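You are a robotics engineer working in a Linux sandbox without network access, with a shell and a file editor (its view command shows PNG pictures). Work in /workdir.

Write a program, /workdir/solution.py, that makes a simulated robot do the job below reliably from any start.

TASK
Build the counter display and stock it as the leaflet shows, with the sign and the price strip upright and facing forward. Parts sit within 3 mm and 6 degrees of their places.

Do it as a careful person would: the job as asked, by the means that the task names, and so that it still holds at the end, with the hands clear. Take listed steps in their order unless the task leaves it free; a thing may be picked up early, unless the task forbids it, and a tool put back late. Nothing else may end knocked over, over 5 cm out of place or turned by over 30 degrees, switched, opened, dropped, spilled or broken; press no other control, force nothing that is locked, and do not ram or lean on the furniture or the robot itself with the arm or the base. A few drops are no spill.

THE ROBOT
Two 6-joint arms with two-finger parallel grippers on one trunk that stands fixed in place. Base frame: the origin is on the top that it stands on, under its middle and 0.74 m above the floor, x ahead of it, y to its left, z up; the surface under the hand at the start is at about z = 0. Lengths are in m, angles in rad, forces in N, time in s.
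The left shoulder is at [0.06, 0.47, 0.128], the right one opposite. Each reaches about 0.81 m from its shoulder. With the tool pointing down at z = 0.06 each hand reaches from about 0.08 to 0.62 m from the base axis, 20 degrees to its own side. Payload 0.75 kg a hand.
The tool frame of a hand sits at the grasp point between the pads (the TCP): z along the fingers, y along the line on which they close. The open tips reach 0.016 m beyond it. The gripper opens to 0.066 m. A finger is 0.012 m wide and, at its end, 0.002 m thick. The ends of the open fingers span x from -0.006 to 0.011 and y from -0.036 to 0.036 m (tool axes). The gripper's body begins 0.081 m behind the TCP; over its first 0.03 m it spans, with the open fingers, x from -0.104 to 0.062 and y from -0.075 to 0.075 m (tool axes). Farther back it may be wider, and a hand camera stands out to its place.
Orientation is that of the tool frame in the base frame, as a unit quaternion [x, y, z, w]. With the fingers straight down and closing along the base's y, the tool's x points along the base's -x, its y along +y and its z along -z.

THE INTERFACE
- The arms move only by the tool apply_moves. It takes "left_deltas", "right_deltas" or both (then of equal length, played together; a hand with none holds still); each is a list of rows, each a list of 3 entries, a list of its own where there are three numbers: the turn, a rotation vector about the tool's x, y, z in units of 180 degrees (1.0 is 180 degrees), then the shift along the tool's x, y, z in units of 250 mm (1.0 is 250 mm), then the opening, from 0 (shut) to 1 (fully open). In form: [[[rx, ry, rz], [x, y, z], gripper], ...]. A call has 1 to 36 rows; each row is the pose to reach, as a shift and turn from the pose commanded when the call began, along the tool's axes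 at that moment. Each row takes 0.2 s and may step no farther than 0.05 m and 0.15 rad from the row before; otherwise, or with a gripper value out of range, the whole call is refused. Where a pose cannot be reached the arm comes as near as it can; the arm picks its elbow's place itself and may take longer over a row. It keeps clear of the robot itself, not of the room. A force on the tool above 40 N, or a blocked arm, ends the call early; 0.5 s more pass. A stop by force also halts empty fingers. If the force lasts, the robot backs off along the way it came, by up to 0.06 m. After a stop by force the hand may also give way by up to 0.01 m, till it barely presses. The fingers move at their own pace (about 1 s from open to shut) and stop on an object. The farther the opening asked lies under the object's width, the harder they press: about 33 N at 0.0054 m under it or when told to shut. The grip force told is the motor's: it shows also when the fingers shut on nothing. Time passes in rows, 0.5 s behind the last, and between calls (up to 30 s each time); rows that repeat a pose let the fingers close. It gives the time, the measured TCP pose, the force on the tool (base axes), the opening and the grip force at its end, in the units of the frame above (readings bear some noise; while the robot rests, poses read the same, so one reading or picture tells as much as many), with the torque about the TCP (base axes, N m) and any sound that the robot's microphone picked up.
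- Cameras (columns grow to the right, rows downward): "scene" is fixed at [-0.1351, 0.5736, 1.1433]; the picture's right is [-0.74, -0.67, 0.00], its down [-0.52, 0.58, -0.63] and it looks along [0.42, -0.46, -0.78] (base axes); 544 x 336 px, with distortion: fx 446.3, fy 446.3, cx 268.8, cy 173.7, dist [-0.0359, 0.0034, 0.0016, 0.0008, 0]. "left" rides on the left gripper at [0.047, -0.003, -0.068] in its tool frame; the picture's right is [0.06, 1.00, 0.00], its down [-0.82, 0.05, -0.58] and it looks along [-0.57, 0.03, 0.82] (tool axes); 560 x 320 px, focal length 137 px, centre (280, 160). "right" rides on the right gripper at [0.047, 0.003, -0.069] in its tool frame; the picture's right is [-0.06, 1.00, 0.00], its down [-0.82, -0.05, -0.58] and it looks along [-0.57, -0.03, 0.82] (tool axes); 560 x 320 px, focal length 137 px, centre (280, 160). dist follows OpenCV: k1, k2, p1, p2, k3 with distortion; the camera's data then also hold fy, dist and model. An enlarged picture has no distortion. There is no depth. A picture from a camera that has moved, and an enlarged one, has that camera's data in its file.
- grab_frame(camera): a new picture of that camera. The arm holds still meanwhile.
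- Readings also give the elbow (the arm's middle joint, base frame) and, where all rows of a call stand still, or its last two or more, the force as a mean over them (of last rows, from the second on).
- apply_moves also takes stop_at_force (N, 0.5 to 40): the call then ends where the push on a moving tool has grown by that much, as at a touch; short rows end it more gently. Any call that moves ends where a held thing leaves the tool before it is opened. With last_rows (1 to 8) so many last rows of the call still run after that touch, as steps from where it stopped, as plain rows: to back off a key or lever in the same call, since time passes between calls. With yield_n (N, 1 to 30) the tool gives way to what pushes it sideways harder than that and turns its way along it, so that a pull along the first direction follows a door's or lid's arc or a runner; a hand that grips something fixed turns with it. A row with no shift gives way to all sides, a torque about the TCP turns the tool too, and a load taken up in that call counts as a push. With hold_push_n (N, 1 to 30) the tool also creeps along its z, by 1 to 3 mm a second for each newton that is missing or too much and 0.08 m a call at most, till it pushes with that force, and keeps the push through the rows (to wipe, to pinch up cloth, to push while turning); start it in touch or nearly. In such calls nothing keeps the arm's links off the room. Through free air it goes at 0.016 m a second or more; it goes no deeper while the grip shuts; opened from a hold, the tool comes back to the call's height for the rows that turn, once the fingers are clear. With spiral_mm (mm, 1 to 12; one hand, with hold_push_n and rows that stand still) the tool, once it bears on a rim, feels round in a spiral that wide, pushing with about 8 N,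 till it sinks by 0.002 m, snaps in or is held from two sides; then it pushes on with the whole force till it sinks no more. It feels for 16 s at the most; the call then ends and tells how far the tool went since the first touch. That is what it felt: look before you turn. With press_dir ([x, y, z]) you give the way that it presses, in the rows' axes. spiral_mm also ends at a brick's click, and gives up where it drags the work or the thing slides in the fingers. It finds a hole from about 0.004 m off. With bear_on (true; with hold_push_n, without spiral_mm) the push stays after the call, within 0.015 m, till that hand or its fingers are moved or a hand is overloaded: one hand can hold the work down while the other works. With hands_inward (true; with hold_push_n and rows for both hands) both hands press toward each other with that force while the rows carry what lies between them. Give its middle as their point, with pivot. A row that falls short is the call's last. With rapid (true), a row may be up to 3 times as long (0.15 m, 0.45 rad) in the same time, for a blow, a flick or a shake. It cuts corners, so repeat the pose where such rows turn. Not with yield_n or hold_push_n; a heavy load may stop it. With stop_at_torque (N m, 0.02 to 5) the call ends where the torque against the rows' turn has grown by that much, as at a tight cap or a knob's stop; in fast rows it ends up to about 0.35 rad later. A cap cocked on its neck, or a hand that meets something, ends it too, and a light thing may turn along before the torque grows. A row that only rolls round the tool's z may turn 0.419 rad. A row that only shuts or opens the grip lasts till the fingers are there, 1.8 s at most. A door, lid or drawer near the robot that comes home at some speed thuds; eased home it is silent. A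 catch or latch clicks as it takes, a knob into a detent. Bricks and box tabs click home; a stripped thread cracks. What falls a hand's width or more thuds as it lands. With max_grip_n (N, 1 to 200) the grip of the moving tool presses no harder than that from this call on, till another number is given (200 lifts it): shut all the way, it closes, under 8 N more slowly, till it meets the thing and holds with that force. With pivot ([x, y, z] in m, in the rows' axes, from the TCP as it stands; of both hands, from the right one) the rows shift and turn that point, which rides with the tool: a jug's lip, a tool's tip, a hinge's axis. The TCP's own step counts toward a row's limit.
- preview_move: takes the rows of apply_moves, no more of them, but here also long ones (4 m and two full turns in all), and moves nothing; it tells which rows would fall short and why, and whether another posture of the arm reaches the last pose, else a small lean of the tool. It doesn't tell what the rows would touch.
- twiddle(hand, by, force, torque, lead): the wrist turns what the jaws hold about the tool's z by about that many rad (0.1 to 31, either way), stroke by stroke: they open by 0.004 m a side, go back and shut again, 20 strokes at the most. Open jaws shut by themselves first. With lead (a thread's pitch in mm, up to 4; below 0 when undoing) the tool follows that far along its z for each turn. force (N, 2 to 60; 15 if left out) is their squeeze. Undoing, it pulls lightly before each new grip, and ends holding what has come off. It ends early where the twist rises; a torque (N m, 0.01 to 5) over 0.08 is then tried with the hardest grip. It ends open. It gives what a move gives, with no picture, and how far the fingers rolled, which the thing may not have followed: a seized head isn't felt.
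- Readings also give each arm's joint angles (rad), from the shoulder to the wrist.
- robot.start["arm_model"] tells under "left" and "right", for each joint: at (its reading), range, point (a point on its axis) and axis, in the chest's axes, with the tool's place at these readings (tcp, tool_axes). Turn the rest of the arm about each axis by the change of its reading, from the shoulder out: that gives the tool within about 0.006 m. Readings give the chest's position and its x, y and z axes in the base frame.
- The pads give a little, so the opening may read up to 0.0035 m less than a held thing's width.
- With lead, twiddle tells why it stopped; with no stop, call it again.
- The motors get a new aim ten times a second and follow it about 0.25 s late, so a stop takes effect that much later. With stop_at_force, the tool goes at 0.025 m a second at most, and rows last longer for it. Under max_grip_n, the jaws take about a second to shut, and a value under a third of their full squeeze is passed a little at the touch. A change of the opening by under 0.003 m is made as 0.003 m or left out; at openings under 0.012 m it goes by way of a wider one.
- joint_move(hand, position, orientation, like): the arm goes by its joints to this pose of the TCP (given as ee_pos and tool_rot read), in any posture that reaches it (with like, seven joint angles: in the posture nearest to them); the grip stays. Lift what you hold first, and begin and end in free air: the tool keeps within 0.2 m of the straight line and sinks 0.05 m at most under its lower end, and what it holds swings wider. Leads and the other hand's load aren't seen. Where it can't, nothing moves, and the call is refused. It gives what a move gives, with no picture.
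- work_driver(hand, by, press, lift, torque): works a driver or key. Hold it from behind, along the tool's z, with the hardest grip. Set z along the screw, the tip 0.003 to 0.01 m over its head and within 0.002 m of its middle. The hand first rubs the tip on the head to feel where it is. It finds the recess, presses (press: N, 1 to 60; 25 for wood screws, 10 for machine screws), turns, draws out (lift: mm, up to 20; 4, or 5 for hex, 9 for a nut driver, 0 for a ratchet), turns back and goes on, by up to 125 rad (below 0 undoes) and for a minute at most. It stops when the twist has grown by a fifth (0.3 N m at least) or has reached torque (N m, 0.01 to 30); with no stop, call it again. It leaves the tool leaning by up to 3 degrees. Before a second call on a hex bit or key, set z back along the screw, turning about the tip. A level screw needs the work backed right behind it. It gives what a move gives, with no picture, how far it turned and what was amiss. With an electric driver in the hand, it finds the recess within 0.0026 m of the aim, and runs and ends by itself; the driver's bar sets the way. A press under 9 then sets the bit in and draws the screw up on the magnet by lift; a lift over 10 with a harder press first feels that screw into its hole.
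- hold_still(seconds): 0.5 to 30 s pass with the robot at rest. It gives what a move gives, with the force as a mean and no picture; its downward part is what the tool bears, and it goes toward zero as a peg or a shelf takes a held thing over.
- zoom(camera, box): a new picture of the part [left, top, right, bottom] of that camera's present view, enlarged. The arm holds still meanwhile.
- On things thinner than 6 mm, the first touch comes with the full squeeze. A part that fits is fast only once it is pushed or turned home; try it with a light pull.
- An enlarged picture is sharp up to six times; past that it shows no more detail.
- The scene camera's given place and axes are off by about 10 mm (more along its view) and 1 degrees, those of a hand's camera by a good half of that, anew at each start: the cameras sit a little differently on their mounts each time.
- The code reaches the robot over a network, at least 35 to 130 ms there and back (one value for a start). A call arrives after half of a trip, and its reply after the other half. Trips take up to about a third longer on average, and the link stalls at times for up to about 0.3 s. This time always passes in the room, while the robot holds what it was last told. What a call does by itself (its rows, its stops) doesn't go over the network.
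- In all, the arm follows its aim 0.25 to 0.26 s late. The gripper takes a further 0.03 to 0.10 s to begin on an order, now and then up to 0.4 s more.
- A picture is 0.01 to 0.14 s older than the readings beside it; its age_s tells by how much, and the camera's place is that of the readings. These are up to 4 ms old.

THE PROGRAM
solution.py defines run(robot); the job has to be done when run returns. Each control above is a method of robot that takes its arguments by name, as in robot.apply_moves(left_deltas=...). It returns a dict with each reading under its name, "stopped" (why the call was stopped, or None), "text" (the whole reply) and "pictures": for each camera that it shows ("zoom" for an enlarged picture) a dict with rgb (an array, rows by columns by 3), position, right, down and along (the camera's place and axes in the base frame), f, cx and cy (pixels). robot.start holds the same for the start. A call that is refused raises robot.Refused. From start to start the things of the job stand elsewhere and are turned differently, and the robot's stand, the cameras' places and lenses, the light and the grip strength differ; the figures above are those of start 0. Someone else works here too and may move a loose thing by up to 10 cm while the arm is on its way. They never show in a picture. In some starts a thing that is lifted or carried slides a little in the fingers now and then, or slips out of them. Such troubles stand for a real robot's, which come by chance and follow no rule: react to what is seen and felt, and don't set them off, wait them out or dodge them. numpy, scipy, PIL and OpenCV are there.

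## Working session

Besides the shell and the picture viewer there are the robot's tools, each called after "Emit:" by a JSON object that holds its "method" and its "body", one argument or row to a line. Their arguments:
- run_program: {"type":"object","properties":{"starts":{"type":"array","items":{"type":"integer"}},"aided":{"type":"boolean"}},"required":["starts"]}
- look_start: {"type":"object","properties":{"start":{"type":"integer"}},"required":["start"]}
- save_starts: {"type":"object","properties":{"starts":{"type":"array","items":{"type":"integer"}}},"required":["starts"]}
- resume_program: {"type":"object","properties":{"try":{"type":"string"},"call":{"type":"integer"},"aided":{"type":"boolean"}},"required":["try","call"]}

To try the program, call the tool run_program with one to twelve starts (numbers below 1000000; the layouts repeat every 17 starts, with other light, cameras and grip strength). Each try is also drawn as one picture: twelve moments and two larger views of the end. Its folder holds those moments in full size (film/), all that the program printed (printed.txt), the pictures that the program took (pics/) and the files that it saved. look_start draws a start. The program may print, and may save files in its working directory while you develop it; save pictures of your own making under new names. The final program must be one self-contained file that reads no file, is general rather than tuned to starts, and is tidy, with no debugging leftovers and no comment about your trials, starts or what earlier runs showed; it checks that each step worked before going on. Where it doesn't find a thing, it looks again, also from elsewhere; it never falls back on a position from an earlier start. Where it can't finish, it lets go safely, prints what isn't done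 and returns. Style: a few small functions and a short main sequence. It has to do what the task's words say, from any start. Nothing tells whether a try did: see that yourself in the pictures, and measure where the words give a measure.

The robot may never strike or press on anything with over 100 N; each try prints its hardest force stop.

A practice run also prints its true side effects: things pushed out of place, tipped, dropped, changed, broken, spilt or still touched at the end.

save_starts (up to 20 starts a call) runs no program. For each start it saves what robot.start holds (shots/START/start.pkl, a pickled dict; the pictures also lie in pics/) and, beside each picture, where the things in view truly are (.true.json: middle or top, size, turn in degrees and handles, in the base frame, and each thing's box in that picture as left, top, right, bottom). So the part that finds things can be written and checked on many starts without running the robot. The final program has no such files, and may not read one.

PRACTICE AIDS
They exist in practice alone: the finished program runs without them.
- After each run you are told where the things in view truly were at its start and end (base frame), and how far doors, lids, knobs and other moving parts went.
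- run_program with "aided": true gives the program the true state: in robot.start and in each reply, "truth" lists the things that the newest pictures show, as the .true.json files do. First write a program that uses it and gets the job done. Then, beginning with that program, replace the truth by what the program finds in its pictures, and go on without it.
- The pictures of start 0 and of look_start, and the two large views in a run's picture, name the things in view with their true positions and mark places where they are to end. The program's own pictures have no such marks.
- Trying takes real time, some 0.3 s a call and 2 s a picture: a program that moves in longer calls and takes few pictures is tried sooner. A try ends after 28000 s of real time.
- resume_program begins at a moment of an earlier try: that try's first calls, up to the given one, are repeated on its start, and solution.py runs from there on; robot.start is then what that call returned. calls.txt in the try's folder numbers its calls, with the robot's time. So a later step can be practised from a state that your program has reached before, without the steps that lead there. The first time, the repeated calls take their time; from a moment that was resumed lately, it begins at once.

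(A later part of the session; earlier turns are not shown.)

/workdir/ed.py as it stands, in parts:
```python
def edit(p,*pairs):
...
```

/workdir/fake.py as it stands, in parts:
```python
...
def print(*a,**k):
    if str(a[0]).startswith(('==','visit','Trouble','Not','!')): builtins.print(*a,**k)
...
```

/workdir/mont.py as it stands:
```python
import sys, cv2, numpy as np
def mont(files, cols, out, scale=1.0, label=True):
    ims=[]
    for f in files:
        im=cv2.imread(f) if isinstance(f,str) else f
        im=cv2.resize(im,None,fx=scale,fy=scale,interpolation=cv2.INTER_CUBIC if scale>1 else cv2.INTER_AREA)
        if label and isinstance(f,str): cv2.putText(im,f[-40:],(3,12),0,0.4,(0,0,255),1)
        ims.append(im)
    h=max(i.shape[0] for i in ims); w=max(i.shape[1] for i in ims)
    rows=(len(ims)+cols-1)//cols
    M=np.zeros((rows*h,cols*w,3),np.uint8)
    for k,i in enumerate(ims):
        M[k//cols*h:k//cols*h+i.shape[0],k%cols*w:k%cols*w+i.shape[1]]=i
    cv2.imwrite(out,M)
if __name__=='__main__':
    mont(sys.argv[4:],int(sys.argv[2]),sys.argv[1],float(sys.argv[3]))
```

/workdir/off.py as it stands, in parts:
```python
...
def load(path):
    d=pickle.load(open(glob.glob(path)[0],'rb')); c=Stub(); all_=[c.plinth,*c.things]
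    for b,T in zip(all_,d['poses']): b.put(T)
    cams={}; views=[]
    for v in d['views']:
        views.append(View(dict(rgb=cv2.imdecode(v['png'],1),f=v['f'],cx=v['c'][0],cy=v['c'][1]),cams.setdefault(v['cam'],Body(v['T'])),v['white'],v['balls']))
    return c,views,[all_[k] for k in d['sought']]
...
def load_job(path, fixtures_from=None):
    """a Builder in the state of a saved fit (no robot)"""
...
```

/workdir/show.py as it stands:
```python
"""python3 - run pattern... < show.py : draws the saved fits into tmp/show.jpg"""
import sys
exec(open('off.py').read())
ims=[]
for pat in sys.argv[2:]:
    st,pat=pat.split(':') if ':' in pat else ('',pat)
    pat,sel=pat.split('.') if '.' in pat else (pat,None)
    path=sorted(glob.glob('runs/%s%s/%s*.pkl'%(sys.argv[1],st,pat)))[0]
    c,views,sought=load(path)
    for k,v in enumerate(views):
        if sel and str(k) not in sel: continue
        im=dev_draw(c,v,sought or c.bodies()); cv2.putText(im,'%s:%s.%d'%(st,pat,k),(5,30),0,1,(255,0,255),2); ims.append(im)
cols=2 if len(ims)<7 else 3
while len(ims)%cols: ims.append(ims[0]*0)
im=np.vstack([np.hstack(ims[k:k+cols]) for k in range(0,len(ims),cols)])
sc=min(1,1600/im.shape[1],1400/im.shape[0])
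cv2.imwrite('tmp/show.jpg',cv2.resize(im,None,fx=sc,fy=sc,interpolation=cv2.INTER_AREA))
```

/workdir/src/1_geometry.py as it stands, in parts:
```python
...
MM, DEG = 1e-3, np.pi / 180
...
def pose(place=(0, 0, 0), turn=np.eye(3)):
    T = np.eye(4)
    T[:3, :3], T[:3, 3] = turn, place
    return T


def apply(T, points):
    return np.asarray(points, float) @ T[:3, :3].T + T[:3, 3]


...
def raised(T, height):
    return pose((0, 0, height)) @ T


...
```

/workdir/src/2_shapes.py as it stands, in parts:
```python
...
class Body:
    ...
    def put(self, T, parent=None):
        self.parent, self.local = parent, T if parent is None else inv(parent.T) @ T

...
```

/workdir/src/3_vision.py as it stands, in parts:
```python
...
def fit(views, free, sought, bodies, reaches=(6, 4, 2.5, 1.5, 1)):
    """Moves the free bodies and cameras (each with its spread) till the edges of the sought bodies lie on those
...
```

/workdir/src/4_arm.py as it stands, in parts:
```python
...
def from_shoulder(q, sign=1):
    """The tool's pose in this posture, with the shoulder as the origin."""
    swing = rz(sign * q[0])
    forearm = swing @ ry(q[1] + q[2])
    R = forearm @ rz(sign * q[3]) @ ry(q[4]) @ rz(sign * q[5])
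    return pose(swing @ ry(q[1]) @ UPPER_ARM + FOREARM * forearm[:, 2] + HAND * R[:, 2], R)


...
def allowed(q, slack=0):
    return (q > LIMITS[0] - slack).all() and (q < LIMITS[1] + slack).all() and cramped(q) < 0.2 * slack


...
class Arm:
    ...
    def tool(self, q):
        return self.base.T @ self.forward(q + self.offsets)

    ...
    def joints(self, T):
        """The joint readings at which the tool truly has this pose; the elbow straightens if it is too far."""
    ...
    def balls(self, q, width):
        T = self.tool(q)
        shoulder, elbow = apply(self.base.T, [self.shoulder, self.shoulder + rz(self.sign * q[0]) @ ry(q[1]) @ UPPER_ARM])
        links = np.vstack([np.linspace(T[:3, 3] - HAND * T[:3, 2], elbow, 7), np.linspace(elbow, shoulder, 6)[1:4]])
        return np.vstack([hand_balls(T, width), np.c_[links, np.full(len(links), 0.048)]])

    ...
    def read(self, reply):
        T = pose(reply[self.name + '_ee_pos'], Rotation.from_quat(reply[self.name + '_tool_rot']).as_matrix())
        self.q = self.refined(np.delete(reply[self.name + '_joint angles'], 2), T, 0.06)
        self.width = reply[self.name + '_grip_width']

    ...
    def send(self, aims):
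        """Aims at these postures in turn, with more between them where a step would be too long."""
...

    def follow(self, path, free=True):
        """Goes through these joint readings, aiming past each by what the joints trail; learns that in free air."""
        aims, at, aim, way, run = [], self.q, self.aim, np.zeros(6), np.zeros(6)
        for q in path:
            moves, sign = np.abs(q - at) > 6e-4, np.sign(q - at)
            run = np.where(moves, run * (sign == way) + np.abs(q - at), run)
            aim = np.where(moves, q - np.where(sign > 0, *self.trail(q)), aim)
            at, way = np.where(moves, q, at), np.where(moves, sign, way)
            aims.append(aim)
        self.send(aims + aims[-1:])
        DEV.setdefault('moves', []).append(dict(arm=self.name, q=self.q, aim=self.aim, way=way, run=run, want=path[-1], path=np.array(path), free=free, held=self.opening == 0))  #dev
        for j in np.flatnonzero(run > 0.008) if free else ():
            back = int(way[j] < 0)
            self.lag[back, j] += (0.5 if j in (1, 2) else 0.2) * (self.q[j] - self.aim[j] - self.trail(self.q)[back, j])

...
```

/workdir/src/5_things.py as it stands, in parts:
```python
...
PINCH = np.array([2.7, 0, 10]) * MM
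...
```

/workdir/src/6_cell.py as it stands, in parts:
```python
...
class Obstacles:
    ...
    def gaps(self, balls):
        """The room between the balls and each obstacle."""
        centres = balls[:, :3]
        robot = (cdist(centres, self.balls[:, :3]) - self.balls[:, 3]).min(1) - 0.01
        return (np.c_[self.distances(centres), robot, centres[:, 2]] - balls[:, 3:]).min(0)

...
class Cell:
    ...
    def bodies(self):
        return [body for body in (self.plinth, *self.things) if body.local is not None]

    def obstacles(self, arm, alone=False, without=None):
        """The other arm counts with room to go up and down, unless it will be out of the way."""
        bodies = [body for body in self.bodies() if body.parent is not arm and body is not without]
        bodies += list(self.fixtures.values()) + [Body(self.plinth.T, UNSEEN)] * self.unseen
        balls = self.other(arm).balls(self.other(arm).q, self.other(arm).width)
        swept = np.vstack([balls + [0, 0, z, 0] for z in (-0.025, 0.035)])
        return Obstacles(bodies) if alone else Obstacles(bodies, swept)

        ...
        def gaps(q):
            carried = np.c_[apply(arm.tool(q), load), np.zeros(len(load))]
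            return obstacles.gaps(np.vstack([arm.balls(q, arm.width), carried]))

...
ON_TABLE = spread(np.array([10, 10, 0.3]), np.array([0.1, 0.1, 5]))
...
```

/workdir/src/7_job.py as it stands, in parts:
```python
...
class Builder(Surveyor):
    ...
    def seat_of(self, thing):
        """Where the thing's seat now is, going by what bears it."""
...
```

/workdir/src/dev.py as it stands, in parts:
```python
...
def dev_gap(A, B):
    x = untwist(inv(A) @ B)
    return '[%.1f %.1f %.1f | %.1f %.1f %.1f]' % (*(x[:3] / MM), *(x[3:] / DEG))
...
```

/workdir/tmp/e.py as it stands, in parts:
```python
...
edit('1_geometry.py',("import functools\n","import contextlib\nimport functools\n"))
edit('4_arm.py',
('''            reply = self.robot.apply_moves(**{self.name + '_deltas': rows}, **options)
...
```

View /workdir/tmp/show.jpg

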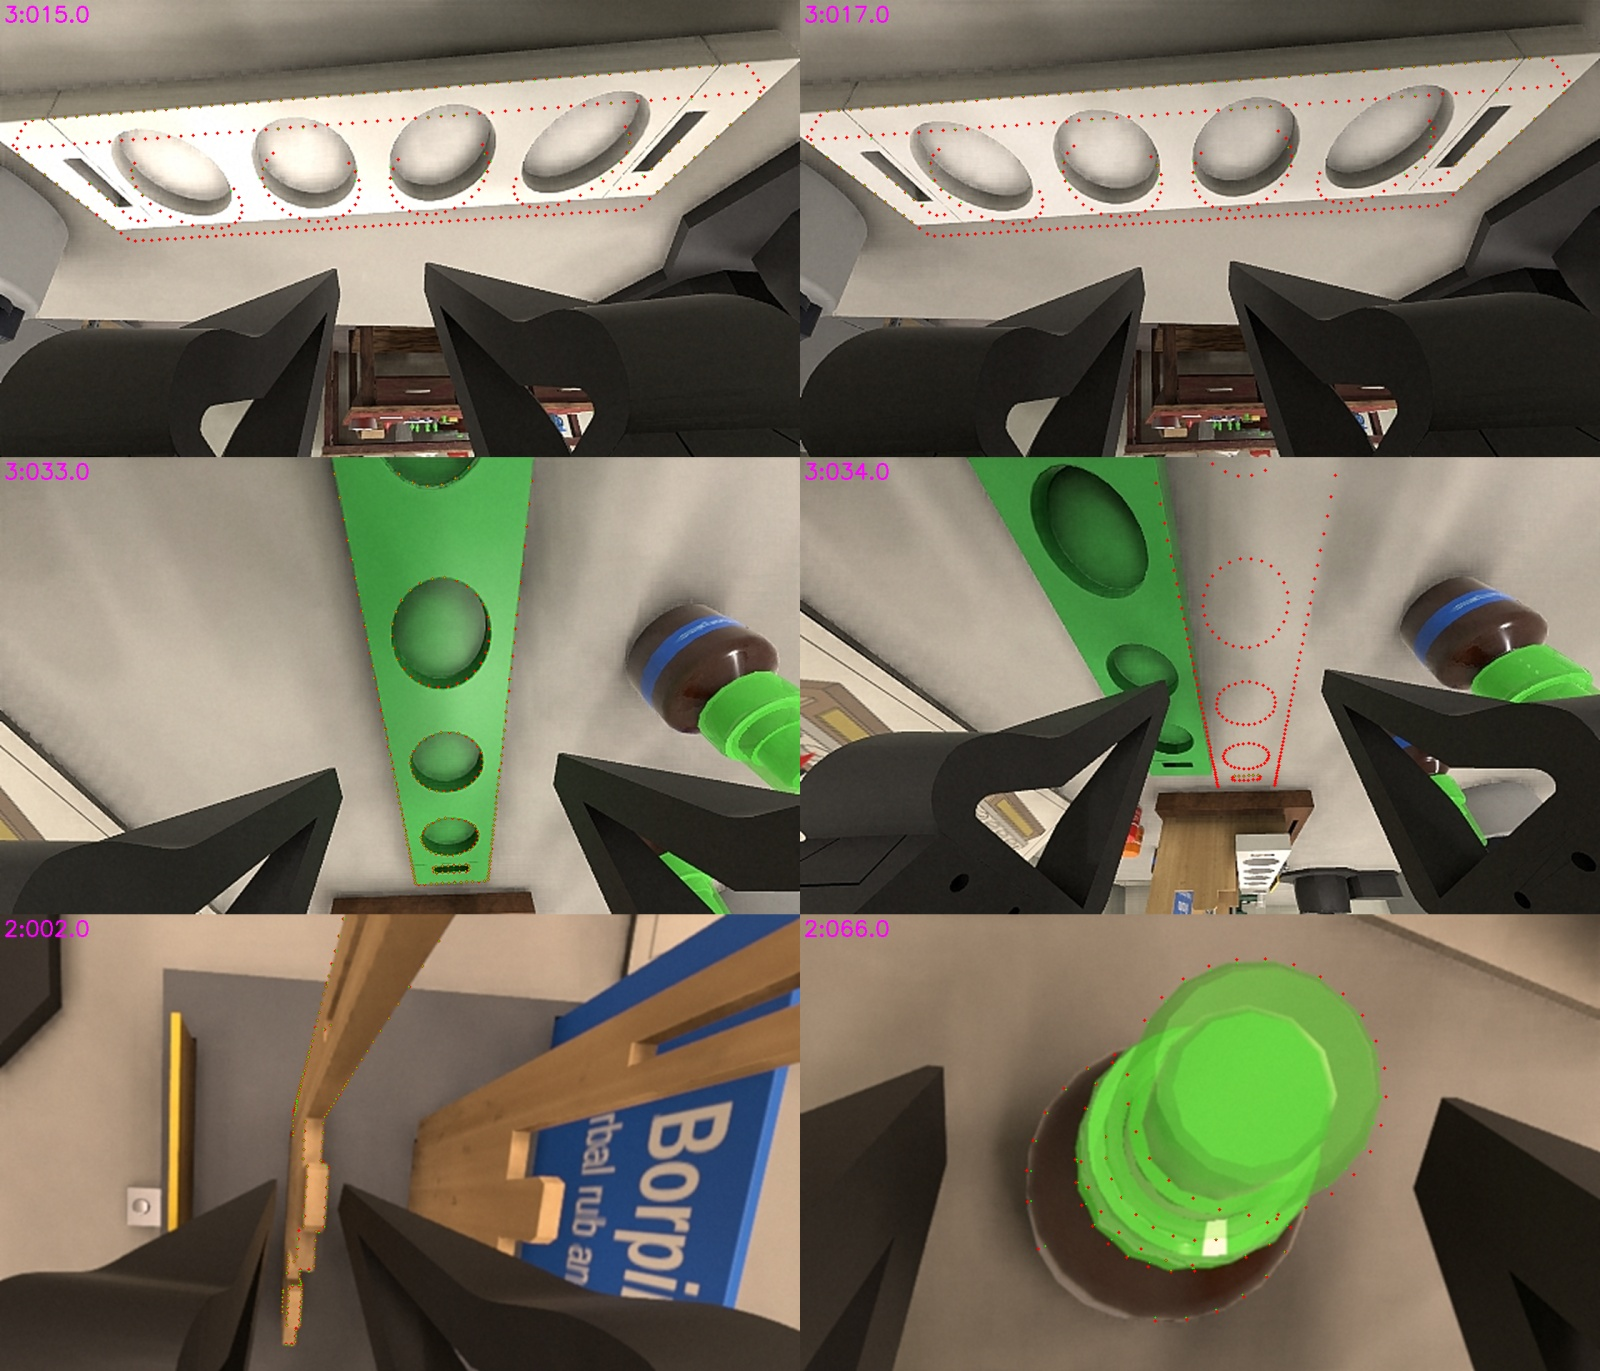

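```bash
cd /workdir && grep -A16 "^ 329 grip" runs/019_start4/log.txt | cut -c1-150; python3 - 019_start 4:002 4:003 8:083 8:084 < show.py
cat > tmp/m1.py <<'E'
import sys
exec(open('off.py').read())
M=pickle.load(open('runs/019_start2/dev.pkl','rb'))
job=load_job('runs/019_start2/002pick.pkl')
A={a.name:a for a in job.arms}
for i,m in enumerate(M):
    a=A[m['arm']]; d=(a.tool(m['q'])-a.tool(m['want']))[:3,3]/MM
    if m['free'] and norm(d)>4.5: builtins.print(i,m['arm'],len(m['path']),d.round(1),'q-want',((m['q']-m['want'])*1e3).round(0),'q-aim',((m['q']-m['aim'])*1e3).round(0),m['way'],a.tool(m['want'])[:3,3].round(3))
builtins.print(len(M))
E
python3 - < tmp/m1.py | head -50
```

```text
 329 grip 0.0051 [1.1 0.6 -0.4 | -0.0 0.1 0.0]
 331   held 0 [2.5 0.4 -2.0 | -0.4 -0.9 -0.2] right side 0.10 
 331   held 1 [0.9 -0.0 -0.8 | 0.2 4.8 -0.7] right side 0.22 
 331   held 2 [6.3 0.4 -1.6 | -1.0 -3.0 0.3] right side 0.21 
 332   held 3 [-15.9 0.1 -0.6 | 0.7 20.6 0.3] right side 0.79 
 332       #003fit
 332 Trouble: the right side can not be set down as it is held
 336    truth stepped side [0.355, 0.219, 0.164] 0.0 23 [0.074, 0.254]
 336    truth stepped side [0.421, 0.211, 0.076] 0.0 0 [0.005, 0.148]
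 336    truth blue header sign [0.491, 0.215, 0.047] -90.0 0 [0.004, 0.089]
 336    truth yellow price strip [0.291, 0.215, 0.022] -90.0 0 [0.004, 0.04]
 336    truth white step board [0.22, -0.371, 0.007] 118.0 0 [0.0, 0.014]
 336    truth green step board [0.35, -0.351, 0.007] -89.0 0 [0.0, 0.014]
 336    truth red balm jar [0.497, -0.102, 0.017] 94.0 0 [0.0, 0.034]
 336    truth sealed spray [0.461, -0.315, 0.039] -71.0 0 [0.0, 0.078]
 336    truth orange balm jar [0.561, 0.075, 0.017] -52.0 0 [0.0, 0.034]
 336    truth sealed spray [0.162, -0.171, 0.039] 55.0 0 [0.0, 0.078]
15 right 5 [ 0.8 -1.4 -5.5] q-want [-0.  8.  2. -9.  3.  4.] q-aim [-1. 44. -9. -5.  8.  7.] [ 1. -1.  1. -1. -1. -1.] [ 0.361 -0.102  0.217]
36 left 1 [ 3.7 -5.   1.8] q-want [  3.   5. -18.  -1.  -0.  -6.] q-aim [-1. 31.  1.  4.  2. -2.] [-1. -1. -1.  0. -1. -1.] [0.297 0.309 0.072]
67 left 19 [-3.2  3.4 -6.2] q-want [ 2. -1. 23. -4. -9.  4.] q-aim [ -2.   2.  23.   1. -10.   3.] [ 1.  1. -1. -1.  1. -1.] [0.338 0.129 0.113]
105 left 62 [ 0.3  1.6 -4.8] q-want [ -8.   7.   6. -22.  -4.  18.] q-aim [-11.   2.   2. -19.   2.  21.] [ 1.  1.  1. -1. -1. -1.] [0.249 0.142 0.143]
116 left 45 [ 3.5 -2.4  5.6] q-want [ -2.  -6. -15.  -0.   5.  -0.] q-aim [ 2. 19.  9. -5.  1. -8.] [-1. -1. -1.  1.  1.  1.] [0.238 0.308 0.099]
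143 left 16 [ 1.  -0.1 -7.6] q-want [-2.  7. 13.  2. -8. -0.] q-aim [-5. 11. 10. -4. -1. -6.] [ 1.  1.  1.  1. -1.  1.] [0.375 0.031 0.263]
145 right 17 [-4.6  0.2  1.8] q-want [15. -5. -2. -7. 10. 21.] q-aim [12. -0. 12. -6. 13. 16.] [ 1.  1. -1. -1. -1.  1.] [ 0.244 -0.11   0.313]
159 left 6 [-0.3  0.1  4.5] q-want [ 1. -4. -8. -4.  6.  6.] q-aim [-3. 41. 10. -4.  0. -1.] [ 1. -1. -1. -1.  1.  1.] [0.372 0.033 0.239]
169 right 2 [ 0.4 -1.1 -5.2] q-want [-3.  3.  8.  7. -6. -3.] q-aim [-3. 49.  6.  9. -2. -5.] [ 1. -1.  1. -1. -1.  1.] [0.325 0.093 0.139]
176 left 40 [-2.1 -1.1 -7.1] q-want [ 3. 10.  5.  3. -5. -1.] q-aim [ 1. 49.  3. -6.  6. -1.] [-1. -1.  1.  1. -1. -1.] [0.478 0.038 0.085]
177 left 2 [-1.5 -1.8 -5.3] q-want [  2.   6.  10.  12. -15. -11.] q-aim [  1.  12.  10.   4.  -5. -11.] [-1.  1.  1.  1. -1. -1.] [0.477 0.038 0.057]
180 left 4 [-0.3  0.6 -4.5] q-want [ 0.  8. -2. -4.  2.  5.] q-aim [-1. 52. 12.  2. -2. -4.] [ 0. -1. -1. -1.  1.  1.] [0.477 0.039 0.068]
193 left 1 [ 3.3 -2.3 10.9] q-want [  1.  -0. -32. -10.  13.  12.] q-aim [  1.  58. -19.  -5.  12.   6.] [ 0. -1. -1.  0.  1.  1.] [ 0.552 -0.011  0.033]
194 left 1 [ 2.9 -1.7  7.5] q-want [  0.   0. -23.  -8.   7.   9.] q-aim [  1.  59. -21. -12.  13.   7.] [-1.  0.  1.  1. -1. -1.] [ 0.552 -0.011  0.033]
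208 left 46 [ -0.6   1.7 -12.6] q-want [ -1.  11.  16.   3. -10.  -8.] q-aim [ -2.  19.  21.   5.  -3. -11.] [ 1.  1. -1. -1. -1.  1.] [ 0.554 -0.01   0.084]
214 left 2 [-0.5 -1.4  4.5] q-want [  2.  -1. -14.   0.   8.   0.] q-aim [-2. 11. -8.  3. 10. -4.] [ 0.  1.  1. -1. -1.  1.] [ 0.329 -0.004  0.139]
256 right 1 [1.1 1.8 5. ] q-want [ -2.   2. -21.   9.  15. -12.] q-aim [-0. 52. -7.  5. 13. -6.] [-1. -1. -1.  1.  1. -1.] [0.279 0.099 0.089]
289 right 21 [-0.2  0.8  5.6] q-want [ 13.  -7. -13.  -6.   6.  13.] q-aim [11. 13. -6. -2.  5. 10.] [ 1. -1.  1. -1.  1.  1.] [ 0.214 -0.421  0.245]
298 left 15 [-4.5 -0.7 -0.8] q-want [-3. -8.  7.  2. 13. -4.] q-aim [ 0.  7.  1.  4. 15.  3.] [-1. -1.  1. -1. -1. -1.] [0.27 0.5  0.24]
321 right 1 [-0.2 -1.7 -6. ] q-want [ 0. 10.  3. -3.  2.  4.] q-aim [ 2.  7. 14. -5. -0.  8.] [-1.  0. -1.  1.  1. -1.] [ 0.278 -0.001  0.092]
383
```

View /workdir/tmp/show.jpg

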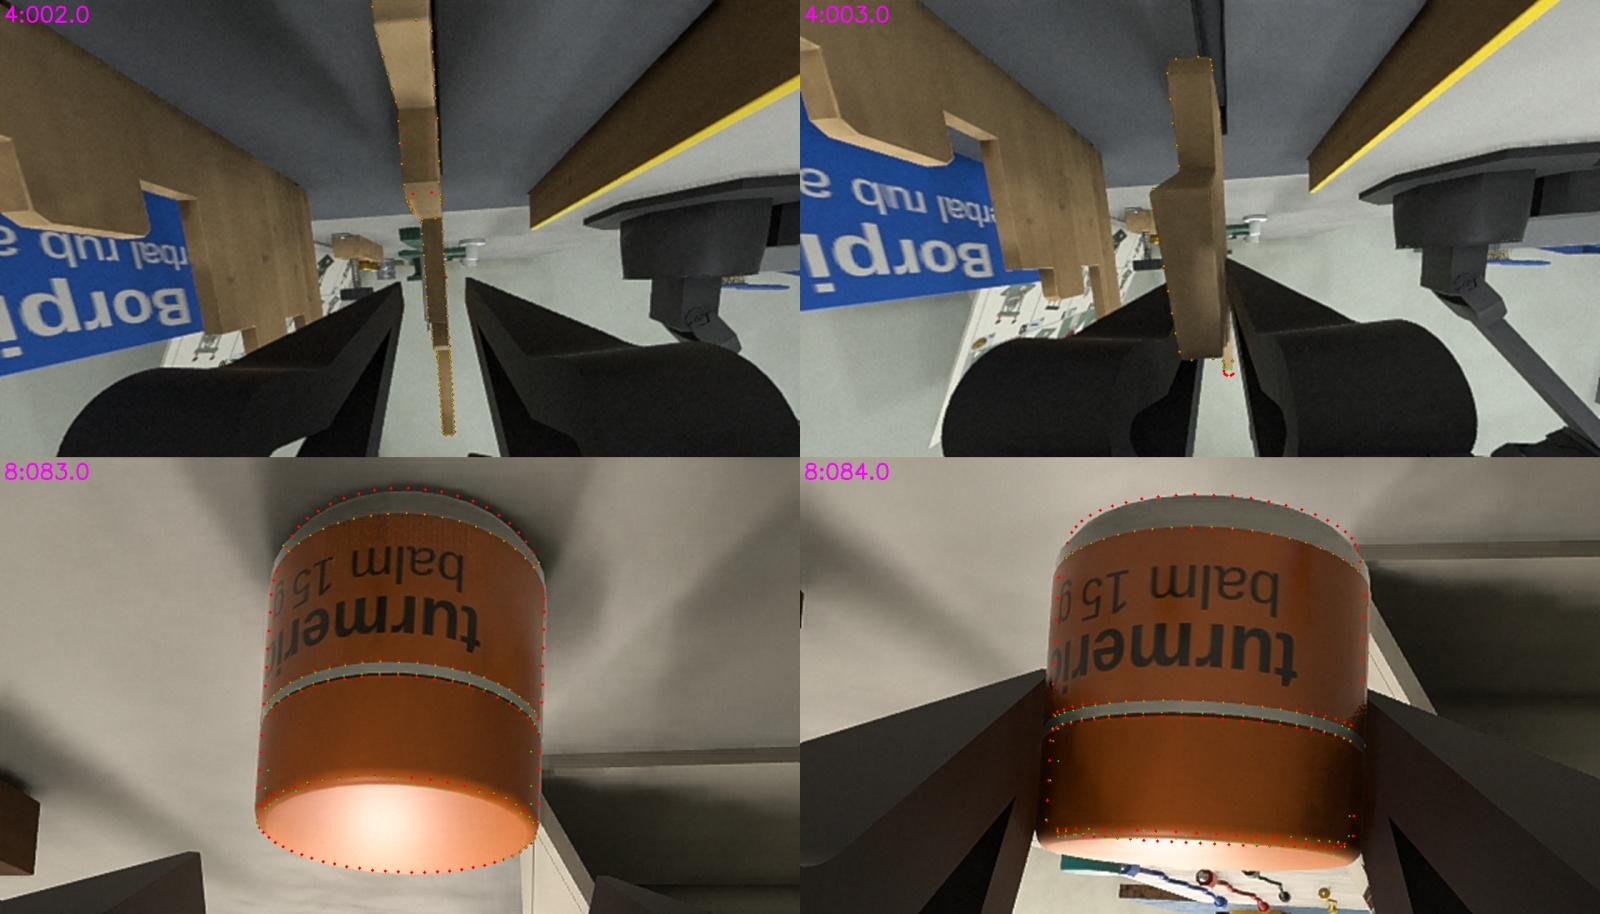

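```bash
cd /workdir && cat > tmp/m1.py <<'E'
import sys
exec(open('off.py').read())
M=pickle.load(open('runs/019_start2/dev.pkl','rb'))
for rng,f in ((range(31,38),'002pick'),(range(188,196),'066pick')):
    job=load_job('runs/019_start2/%s.pkl'%f)
    A={a.name:a for a in job.arms}
    for i in rng:
        m=M[i]; a=A[m['arm']]; d=(a.tool(m['q'])-a.tool(m['want']))[:3,3]/MM
        ob=job.obstacles(a,alone=True)
        g=ob.gaps(a.balls(m['q'],0.03 if i<100 else 0.046))
        names=[getattr(b,'name','plinth') for b in job.bodies()]+list(job.fixtures)+['robot','table']
        builtins.print(i,m['arm'],len(m['path']),d.round(1),'q-want',((m['q']-m['want'])*1e3).round(0),'q-aim',((m['q']-m['aim'])*1e3).round(0),m['way'],m['q'].round(3),[(names[k],round(g[k]*1e3,1)) for k in np.argsort(g)[:2]])
E
python3 - < tmp/m1.py | head -50
```

```text
31 left 14 [-2.2 -0.5 -1. ] q-want [ 5. -1.  5.  3. -0. 13.] q-aim [-0. -2.  2. -2.  2.  1.] [ 1.  1.  1.  1. -1.  1.] [ 0.827  0.047  1.983 -0.337  1.485 -0.639] [('right side', np.float64(12.6)), ('left side', np.float64(33.3))]
32 left 3 [-0.2 -1.  -1.3] q-want [ 3.  5. -1. -1. -2.  6.] q-aim [-1.  3. -1.  5.  1. -3.] [-1.  1.  1. -1. -1.  1.] [ 0.827  0.098  2.022 -0.344  1.397 -0.616] [('right side', np.float64(11.9)), ('left side', np.float64(26.0))]
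33 left 2 [ 0.6 -1.7 -0.5] q-want [ 4.  6. -6. -1.  2.  5.] q-aim [-1.  7. -7.  4.  4. -3.] [-1.  1.  1. -1. -1.  1.] [ 0.827  0.14   2.049 -0.349  1.333 -0.592] [('right side', np.float64(11.3)), ('left side', np.float64(20.8))]
34 left 1 [-0.4 -2.1 -1.2] q-want [ 4.  6. -4.  4. -1. -3.] q-aim [-1. 32. -8. -0.  1.  1.] [-1. -1.  1.  1. -1. -1.] [ 0.827  0.139  2.051 -0.344  1.33  -0.599] [('right side', np.float64(11.2)), ('left side', np.float64(21.6))]
35 left 1 [-1.2 -0.1 -1.9] q-want [3. 6. 1. 0. 1. 4.] q-aim [-1. 32. -3.  6. -5. -3.] [-1. -1.  1. -1.  1.  1.] [ 0.827  0.14   2.056 -0.347  1.332 -0.592] [('right side', np.float64(10.0)), ('left side', np.float64(22.3))]
36 left 1 [ 3.7 -5.   1.8] q-want [  3.   5. -18.  -1.  -0.  -6.] q-aim [-1. 31.  1.  4.  2. -2.] [-1. -1. -1.  0. -1. -1.] [ 0.827  0.139  2.036 -0.349  1.331 -0.602] [('right side', np.float64(8.1)), ('left side', np.float64(22.4))]
37 left 7 [-0.  -1.5  0.5] q-want [ 1.  2. -5.  4.  2. -3.] q-aim [-3. 28. 14.  0. -3.  0.] [ 1. -1. -1.  1.  1. -1.] [ 0.829  0.045  1.929 -0.337  1.518 -0.67 ] [('right side', np.float64(26.2)), ('left side', np.float64(35.4))]
188 right 27 [ 0.3 -1.2  0.9] q-want [ -9.   1.  -3.   5.   1. -10.] q-aim [ -5.  18.  14.   7.  -4. -11.] [-1. -1. -1. -1.  1.  1.] [-0.143 -0.6    2.082  0.033  1.477 -0.143] [('next', np.float64(77.9)), ('spray', np.float64(155.8))]
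189 left 62 [-1.5 -1.   1.3] q-want [ 3. -1. -4. -5.  6.  9.] q-aim [  3.  11.  -7. -10.  13.   1.] [-1.  1.  1.  1. -1.  1.] [0.672 0.892 0.787 0.443 0.855 2.428] [('sign', np.float64(7.3)), ('spray', np.float64(14.4))]
190 left 3 [-0.8  0.8 -0.6] q-want [-1. -5. 13.  8. -6. -5.] q-aim [-2.  6.  8.  2.  1. -7.] [ 1.  1.  1.  1. -1. -1.] [0.671 0.901 0.873 0.48  0.761 2.382] [('sign', np.float64(6.6)), ('spray', np.float64(8.9))]
191 left 2 [-2.6  0.5 -3.1] q-want [ 1. -3. 15.  4. -3.  6.] q-aim [ 2.  5. 17. -1. -3.  3.] [-1.  1. -1.  1.  1. -1.] [0.646 0.986 0.789 0.569 0.847 2.206] [('spray', np.float64(2.1)), ('rack', np.float64(3.2))]
192 left 1 [-1.   0.8 -3.4] q-want [ 0.  1.  6. -0. -1. -6.] q-aim [ 1.  8. 16.  5. -2. -8.] [-1.  1. -1. -1.  1. -1.] [0.645 0.991 0.78  0.565 0.85  2.194] [('spray', np.float64(2.1)), ('rack', np.float64(3.9))]
193 left 1 [ 3.3 -2.3 10.9] q-want [  1.  -0. -32. -10.  13.  12.] q-aim [  1.  58. -19.  -5.  12.   6.] [ 0. -1. -1.  0.  1.  1.] [0.645 0.989 0.742 0.555 0.864 2.211] [('spray', np.float64(2.3)), ('sign', np.float64(14.5))]
194 left 1 [ 2.9 -1.7  7.5] q-want [  0.   0. -23.  -8.   7.   9.] q-aim [  1.  59. -21. -12.  13.   7.] [-1.  0.  1.  1. -1. -1.] [0.645 0.99  0.751 0.557 0.858 2.208] [('spray', np.float64(1.9)), ('rack', np.float64(11.9))]
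195 left 6 [1.2 0.4 2.8] q-want [ 0. -3. -3. -7. -1.  3.] q-aim [-1. 56. 10. -2. -1. -2.] [ 1. -1. -1. -1.  1.  1.] [0.645 0.951 0.62  0.496 1.    2.311] [('spray', np.float64(12.2)), ('sign', np.float64(16.1))]
```

```bash
cd /workdir && cat > tmp/m2.py <<'E'
import sys
exec(open('off.py').read())
rows=[]
for f in sorted(glob.glob('runs/%s_start*/dev.pkl'%sys.argv[1])):
    M=pickle.load(open(f,'rb')); last={}
    for m in M:
        p=last.get(m['arm']); last[m['arm']]=m
        if p is None or not m['free'] or len(m['path'])>2: continue
        da=m['aim']-p['aim']; dq=m['q']-p['q']; w=m['want']-p['q']
        e=norm((from_shoulder(m['q'])-from_shoulder(m['want']))[:3,3])/MM; e0=norm((from_shoulder(p['q'])-from_shoulder(m['want']))[:3,3])/MM
        rows.append(np.r_[da*1e3,dq*1e3,w*1e3,e0,e,len(m['path']),m['q']])
R=np.array(rows); builtins.print(len(R))
small=R[R[:,18]<6]
for name,sel in (('sh aim up>15',small[:,1]>15),('sh aim down>15',small[:,1]<-15),('sh small',abs(small[:,1])<=15)):
    S=small[sel]; err=S[:,6:12]-S[:,12:18]
    builtins.print(name,len(S),'e0 %.1f e med %.1f p90 %.1f max %.1f'%(np.median(S[:,18]),np.median(S[:,19]),np.percentile(S[:,19],90),S[:,19].max()),'mean err',err.mean(0).round(1),'sd',err.std(0).round(1))
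S=small[small[:,1]<-15]
builtins.print(np.c_[S[:,1],S[:,2],S[:,13],S[:,7],S[:,14],S[:,8],S[:,18],S[:,19],S[:,22],S[:,23]][:40].round(1))
E
python3 - 019 < tmp/m2.py
```

```text
592
sh aim up>15 37 e0 4.9 e med 1.6 p90 2.7 max 4.9 mean err [-0.6 -0.6  1.4  1.1 -1.4 -0.4] sd [1.5 2.5 5.3 3.2 4.3 3.2]
sh aim down>15 175 e0 3.6 e med 1.7 p90 3.2 max 11.8 mean err [-0.2  0.7 -1.   1.2  0.8 -0.5] sd [1.9 2.9 6.  4.1 4.7 4.9]
sh small 112 e0 3.0 e med 1.5 p90 3.5 max 6.6 mean err [ 0.1  1.7 -0.  -0.2 -0.3  0.1] sd [1.8 2.9 4.8 3.1 3.3 3.3]
[[-95.3  86.8 -53.4 -54.1  81.8  82.4   4.6   1.    0.5   1.3]
 [-46.6   8.   -6.9  -7.7  16.   33.7   1.6   5.5   1.    0.7]
 [-71.4 -39.3 -11.1 -11.4 -12.7 -24.6   4.5   4.6   0.3   1.9]
 [-50.  -27.7  -9.5 -10.9  -5.1 -11.6   3.8   2.2   0.3   1.9]
 [-49.2 -27.7  -5.7  -6.3  -9.3 -15.3   4.    2.6   0.3   1.9]
 [-49.8 -30.   -4.4  -4.7 -15.7 -18.9   4.1   1.5   0.3   1.9]
 [-49.2 -23.1  -7.8  -8.8  -5.8  -5.7   4.2   1.6   0.3   1.9]
 [-85.7  77.1 -49.9 -44.6  76.7  73.7   4.1   1.7   0.5   1.3]
 [-43.8 -24.7  -3.2  -0.1  -4.4  -8.5   3.3   0.5   0.7   1. ]
 [-43.8 -24.7  -2.1  -0.3  -6.4  -7.3   3.1   0.8   0.7   1. ]
 [-49.7  -0.7  -9.7  -5.2  10.   10.1   2.9   2.7   0.7   1. ]
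 [-45.9 -24.8  -3.4  -0.4  -2.4  -0.1   2.7   2.5   0.7   1. ]
 [-36.2 -62.9   1.7   3.8 -18.9 -12.6   4.4   3.8   0.4   1.2]
 [-50.1 -26.1  -2.3  -3.4 -12.8 -19.    4.9   2.3   0.4   1.3]
 [-49.  -19.7  -2.6   0.3  -6.5  -5.9   3.6   2.2   0.7   1. ]
 [-49.  -19.7  -3.6  -1.   -4.9  -2.2   3.6   2.8   0.7   1. ]
 [-48.7 -21.1  -0.9  -1.2 -13.2  -9.3   4.    1.4   0.7   1. ]
 [-49.  -21.7  -2.   -3.9  -9.1  -2.5   3.7   1.7   0.7   1. ]
 [-49.4 -24.2  -0.7  -1.7 -10.1  -7.1   3.3   0.4   0.7   1. ]
 [-48.3 -26.8  -2.9   1.1  -6.8 -23.1   3.8   3.3   0.7   1. ]
 [-50.6 -22.6  -3.9  -2.9  -3.8  -7.1   3.8   1.2   0.7   1. ]
 [-49.6 -23.9  -4.9  -3.3  -2.5  -6.7   3.9   0.6   0.7   1. ]
 [-49.1 -24.7  -3.5   1.1  -8.  -21.3   4.3   2.5   0.7   1. ]
 [-53.   -7.9  -7.2  -1.6   1.4  -0.7   4.4   2.8   0.7   1. ]
 [-46.  -28.8  -3.    0.8  -6.3 -12.2   3.9   1.9   0.7   1. ]
 [-53.7   0.   -6.4  -5.2   0.5   6.9   4.3   3.3   0.7   1. ]
 [-51.3 -25.2  -1.   -3.2 -10.6  -8.9   3.9   0.8   0.7   1. ]
 [-53.2 -20.1  -6.1  -4.8  -1.4  -4.9   4.1   1.7   0.7   1. ]
 [-51.6 -23.   -3.8   0.6  -6.5 -16.5   4.1   1.4   0.7   1. ]
 [-51.3 -24.6  -5.7  -1.2  -2.7 -10.8   4.6   2.    0.7   1. ]
 [-46.8 -33.5  -0.4   0.  -13.3 -13.8   4.2   1.8   0.7   1. ]
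 [-53.4   0.   -6.2  -2.5  -0.5   1.3   4.3   3.2   0.7   1. ]
 [-50.6 -20.5  -4.6  -2.5  -6.7  -6.6   4.    1.6   0.5   1.5]
 [-50.6 -20.5  -4.3  -4.1  -5.5  -3.7   3.3   2.3   0.5   1.5]
 [-35.1  29.7   2.6   4.5  26.1  24.2   5.4   0.7   0.3   1.7]
 [-46.5 -22.2  -6.   -2.3  -5.6  -9.1   3.5   1.3   0.3   1.7]
 [-46.5 -22.2  -6.6  -3.4  -3.6  -3.9   3.5   1.2   0.3   1.7]
 [-41.9 -32.5  -0.8   0.4 -16.7 -19.3   3.4   0.5   0.3   1.7]
 [-45.3 -23.   -3.2   1.  -12.  -10.6   4.3   2.5   0.3   1.7]
 [-46.9 -21.1  -5.4  -2.1  -5.1  -3.1   3.6   2.6   0.3   1.7]]
```

```bash
cd /workdir && cat > tmp/m3.py <<'E'
exec(open('off.py').read())
job=load_job('runs/019_start8/084fit.pkl')
t=[t for t in job.things if t.name=='orange jar'][0]; arm=job.arms[0]
M=pickle.load(open('runs/019_start8/dev.pkl','rb'))
c,views,_=load('runs/019_start8/084fit.pkl')
tool=views[0].camera.T@inv(arm.eye)
g=inv(t.T)@tool
builtins.print('pinch',apply(g,PINCH)/MM,'tilt',np.degrees(np.arcsin(-g[2,0])))
ob=job.obstacles(arm,alone=True,without=t)
names=[getattr(b,'name','plinth') for b in job.bodies() if b is not t]+list(job.fixtures)+['robot','table']
for G in (g,[x for x in t.grasps if abs(np.degrees(np.arcsin(-x.T[2,0]))-50)<1][0].T):
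  for k,turn in enumerate(t.alike):
    T=job.seat_of(t)@turn@G
    qs=[arm.joints(raised(T,h)) for h in (0.05,0)]
    gp=ob.gaps(arm.balls(qs[1],0.036))
    if all(allowed(q,0.1) for q in qs) and gp.min()>-0.01: builtins.print(k,qs[0].round(2),qs[1].round(2),[allowed(q) for q in qs],names[gp.argmin()],round(gp.min()*1e3,1))
  builtins.print()
for f in ('015','017'):
    c,views,s=load('runs/019_start3/%spick.pkl'%f); t=s[0]; T0=t.T
    for sh in ((0,0),(12,0),(-12,0),(0,12),(0,-12)):
        t.put(T0@pose((sh[0]*MM,sh[1]*MM,0)))
        share,_=fit(views,{t:ON_TABLE},[t],c.bodies(),(10,6,3,1.5,1)); builtins.print(f,sh,round(share[t],2),dev_gap(T0,t.T))
E
python3 - < tmp/m3.py; grep -n "white board" runs/019_start3/log.txt | head -30 | cut -c1-170
```

```text
pinch [-4.483 -0.441 23.904] tilt 54.592443113153855
0 [ 1.41  0.21  1.93 -1.1   1.15  1.94] [ 1.41  0.31  1.98 -1.17  1.08  2.1 ] [np.False_, np.False_] red jar 6.3
1 [ 1.41  0.29  1.8  -1.02  1.3   1.98] [ 1.42  0.39  1.85 -1.06  1.23  2.11] [np.False_, np.False_] white board 7.6
2 [ 1.41  0.38  1.67 -0.95  1.45  2.02] [ 1.41  0.47  1.72 -0.97  1.37  2.14] [np.False_, np.False_] white board 7.5
3 [ 1.39  0.47  1.52 -0.88  1.6   2.06] [ 1.39  0.55  1.57 -0.88  1.51  2.16] [np.False_, np.False_] white board 7.5
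4 [ 1.36  0.56  1.37 -0.82  1.74  2.11] [ 1.36  0.63  1.42 -0.81  1.65  2.2 ] [np.False_, np.False_] spray 6.6
5 [ 1.33  0.64  1.21 -0.76  1.88  2.16] [ 1.33  0.71  1.27 -0.74  1.79  2.24] [np.False_, np.False_] spray 3.9
6 [ 1.29  0.73  1.05 -0.71  2.03  2.21] [ 1.29  0.79  1.11 -0.67  1.93  2.29] [True, True] spray -2.0
28 [ 0.77 -0.04  2.28  1.48  0.52 -1.92] [ 0.77  0.09  2.34  1.83  0.53 -2.31] [np.True_, np.True_] green board -7.4
29 [ 0.87 -0.09  2.33  1.68  0.3  -1.95] [ 0.87  0.05  2.39  2.23  0.38 -2.53] [np.False_, np.True_] red jar -6.2
32 [ 1.2  -0.07  2.31 -1.57  0.42  1.82] [ 1.2   0.07  2.36 -1.99  0.46  2.29] [np.True_, np.True_] red jar -9.0
33 [ 1.28 -0.01  2.24 -1.42  0.62  1.83] [ 1.29  0.12  2.3  -1.68  0.62  2.16] [np.True_, np.True_] red jar -6.0
34 [ 1.35  0.05  2.16 -1.3   0.81  1.87] [ 1.35  0.17  2.21 -1.47  0.78  2.11] [np.False_, np.False_] red jar -0.8
35 [ 1.39  0.13  2.05 -1.19  0.98  1.91] [ 1.39  0.24  2.1  -1.31  0.93  2.1 ] [np.False_, np.False_] red jar 3.0

0 [ 1.37  0.19  1.91 -1.01  1.11  1.85] [ 1.37  0.29  1.97 -1.09  1.03  2.  ] [np.False_, np.False_] red jar 4.0
1 [ 1.38  0.27  1.79 -0.95  1.26  1.91] [ 1.38  0.36  1.85 -0.99  1.18  2.04] [np.False_, np.False_] red jar 6.6
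2 [ 1.37  0.35  1.66 -0.88  1.41  1.97] [ 1.37  0.43  1.72 -0.91  1.32  2.08] [np.False_, np.False_] white board 8.6
3 [ 1.36  0.43  1.53 -0.82  1.55  2.03] [ 1.36  0.51  1.59 -0.83  1.46  2.13] [np.False_, np.False_] spray 6.5
4 [ 1.34  0.51  1.39 -0.77  1.69  2.09] [ 1.34  0.58  1.46 -0.76  1.6   2.18] [np.False_, np.False_] spray 6.2
5 [ 1.31  0.59  1.25 -0.71  1.83  2.15] [ 1.31  0.66  1.32 -0.69  1.73  2.24] [True, True] spray 1.2
6 [ 1.27  0.68  1.11 -0.65  1.96  2.22] [ 1.27  0.73  1.18 -0.63  1.86  2.3 ] [True, True] spray -2.9
28 [ 0.8  -0.04  2.22  1.21  0.5  -1.63] [ 0.8   0.08  2.28  1.57  0.47 -2.04] [np.True_, np.True_] spray -8.9
29 [ 0.88 -0.08  2.26  1.18  0.3  -1.44] [ 0.88  0.05  2.33  1.87  0.29 -2.15] [np.False_, np.False_] spray -5.2
32 [ 1.17 -0.06  2.24 -1.22  0.4   1.46] [ 1.17  0.06  2.3  -1.71  0.37  1.98] [np.True_, np.True_] red jar -6.4
33 [ 1.25 -0.01  2.18 -1.2   0.59  1.6 ] [ 1.25  0.1   2.25 -1.48  0.55  1.94] [True, np.True_] red jar -5.5
34 [ 1.31  0.05  2.11 -1.15  0.78  1.7 ] [ 1.31  0.16  2.17 -1.33  0.72  1.94] [True, True] red jar -2.2
35 [ 1.35  0.12  2.01 -1.08  0.95  1.78] [ 1.35  0.22  2.07 -1.2   0.88  1.97] [np.False_, np.False_] red jar 1.8

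015 (0, 0) 0.29 [0.0 0.1 -0.0 | -0.0 0.0 -0.0]
015 (12, 0) 0.02 [18.3 -0.1 0.0 | 0.0 0.0 -0.2]
015 (-12, 0) 0.51 [-8.1 -0.2 0.0 | 0.1 0.0 0.0]
015 (0, 12) 0.12 [0.0 17.7 -0.0 | -0.0 0.0 0.0]
015 (0, -12) 0.05 [0.0 -15.6 -0.0 | -0.0 -0.0 -0.0]
017 (0, 0) 0.3 [0.0 -0.0 -0.1 | 0.0 0.0 0.0]
017 (12, 0) 0.03 [13.5 0.3 -0.1 | -0.0 -0.0 1.4]
017 (-12, 0) 0.72 [-7.8 -0.1 -0.1 | 0.0 0.1 0.0]
017 (0, 12) 0.18 [0.1 17.4 -0.2 | 0.0 0.0 0.0]
017 (0, -12) 0.19 [0.1 -17.2 -0.2 | -0.0 0.0 -0.0]
50: 138    seek white board 0.27 0.23 [ 0.08 -0.2   0.  ]
51: 138    seek white board 0.19 0.2 [ 0.092 -0.216  0.   ]
52: 138    seek white board 0.18 0.15 [ 0.08 -0.18  0.  ]
53: 138    seek white board 0.17 0.18 [ 0.072 -0.16   0.   ]
74: 198   at white board (array([-0.233, -0.277,  0.007]), 'up 1.00')
135: 390 == white board right 5.41 direct inf tilt 35 [ 0.  0. 13.] [0.174 0.051 0.   ]
138: 405 Trouble: the white board is not where it was
156: 475    seek white board 0.3 0.3 [ 0.082 -0.201  0.001]
157: 476    seek white board 0.23 0.25 [ 0.076 -0.204  0.   ]
158: 476    seek white board 0.18 0.14 [ 0.52  -0.288  0.   ]
159: 476    seek white board 0.17 0.17 [ 0.516 -0.228  0.   ]
160: 476    seek white board 0.17 0.18 [ 0.512 -0.116  0.   ]
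181: 506   at white board (array([-0.234, -0.277,  0.007]), 'up 1.00')
194: 513 == white board right 5.37 direct inf tilt 35 [ 0.  0. 13.] [0.181 0.043 0.   ]
197: 533 Trouble: the white board is not where it was
215: 605    seek white board 0.3 0.2 [ 0.081 -0.201  0.001]
216: 606    seek white board 0.29 0.42 [ 0.084 -0.2    0.   ]
217: 606    seek white board 0.25 0.17 [ 0.092 -0.22   0.   ]
218: 606    seek white board 0.21 0.32 [ 0.096 -0.24   0.   ]
219: 606    seek white board 0.19 0.31 [ 0.076 -0.156  0.   ]
245: 627   at white board (array([-0.227, -0.275,  0.007]), 'up 1.00')
258: 636 == white board right 5.87 direct inf tilt 30 [ 0.  0. 13.] [0.172 0.071 0.   ]
264: 662   held 0 [1.6 -0.5 0.4 | -0.0 -0.1 0.1] white board 0.51 
265: 662   held 1 [1.6 -0.5 0.4 | -0.0 -0.1 0.1] white board 0.51 
266: 662   held 2 [1.6 -0.5 0.4 | -0.0 -0.1 0.1] white board 0.51 
267: 662   held 3 [1.6 -0.5 0.4 | -0.0 -0.1 0.1] white board 0.52 
268: 662   held 4 [1.6 -0.5 0.4 | -0.0 -0.1 0.1] white board 0.51 
269: 662   held 5 [5.1 -0.6 1.3 | 0.0 20.2 0.1] white board 0.25 
270: 662   held 6 [-4.2 0.1 0.1 | -0.3 -9.3 -0.1] white board 0.22 
271: 662   held 7 [0.9 -0.9 -10.3 | 0.1 -3.0 0.2] white board 0.19 
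```

```bash
cd /workdir && cat ed.py && cp -r src old/src_3 && cat > tmp/e1.py <<'E'
exec(open('ed.py').read())
edit('4_arm.py',
(('''    def follow(self, path, free=True):''','''        self.send(aims + aims[-1:])'''),
'''    def follow(self, path, free=True):
        """Goes through these joint readings, aiming past each by what the joints trail; learns that in free air.
        Where a joint turns back, its slack is first taken up gently."""
        aims, at, aim, way, run = [], self.q, self.aim, np.zeros(6), np.zeros(6)
        for q in path:
            moves, sign = np.abs(q - at) > 6e-4, np.sign(q - at)
            run = np.where(moves, run * (sign == way) + np.abs(q - at), run)
            trail = np.where(sign > 0, *self.trail(q))
            taut = np.where(moves, at - trail, aim)
            aims += list(np.linspace(aim, taut, int(np.abs(taut - aim).max() / 0.015) + 1)[1:])
            aim = np.where(moves, q - trail, aim)
            at, way = np.where(moves, q, at), np.where(moves, sign, way)
            aims.append(aim)
'''))
E
grep -n "def edit" -A25 ed.py | head -5
```

```text
def edit(p,*pairs):
    s=open('src/'+p).read()
    for a,b in pairs:
        if isinstance(a,tuple):
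            i=s.index(a[0]); j=s.index(a[1],i) if a[1] else len(s); s=s[:i]+b+s[j:]
        else:
            assert s.count(a)==1,(p,a,s.count(a))
            s=s.replace(a,b)
    open('src/'+p,'w').write(s)
1:def edit(p,*pairs):
2-    s=open('src/'+p).read()
3-    for a,b in pairs:
4-        if isinstance(a,tuple):
5-            i=s.index(a[0]); j=s.index(a[1],i) if a[1] else len(s); s=s[:i]+b+s[j:]
```

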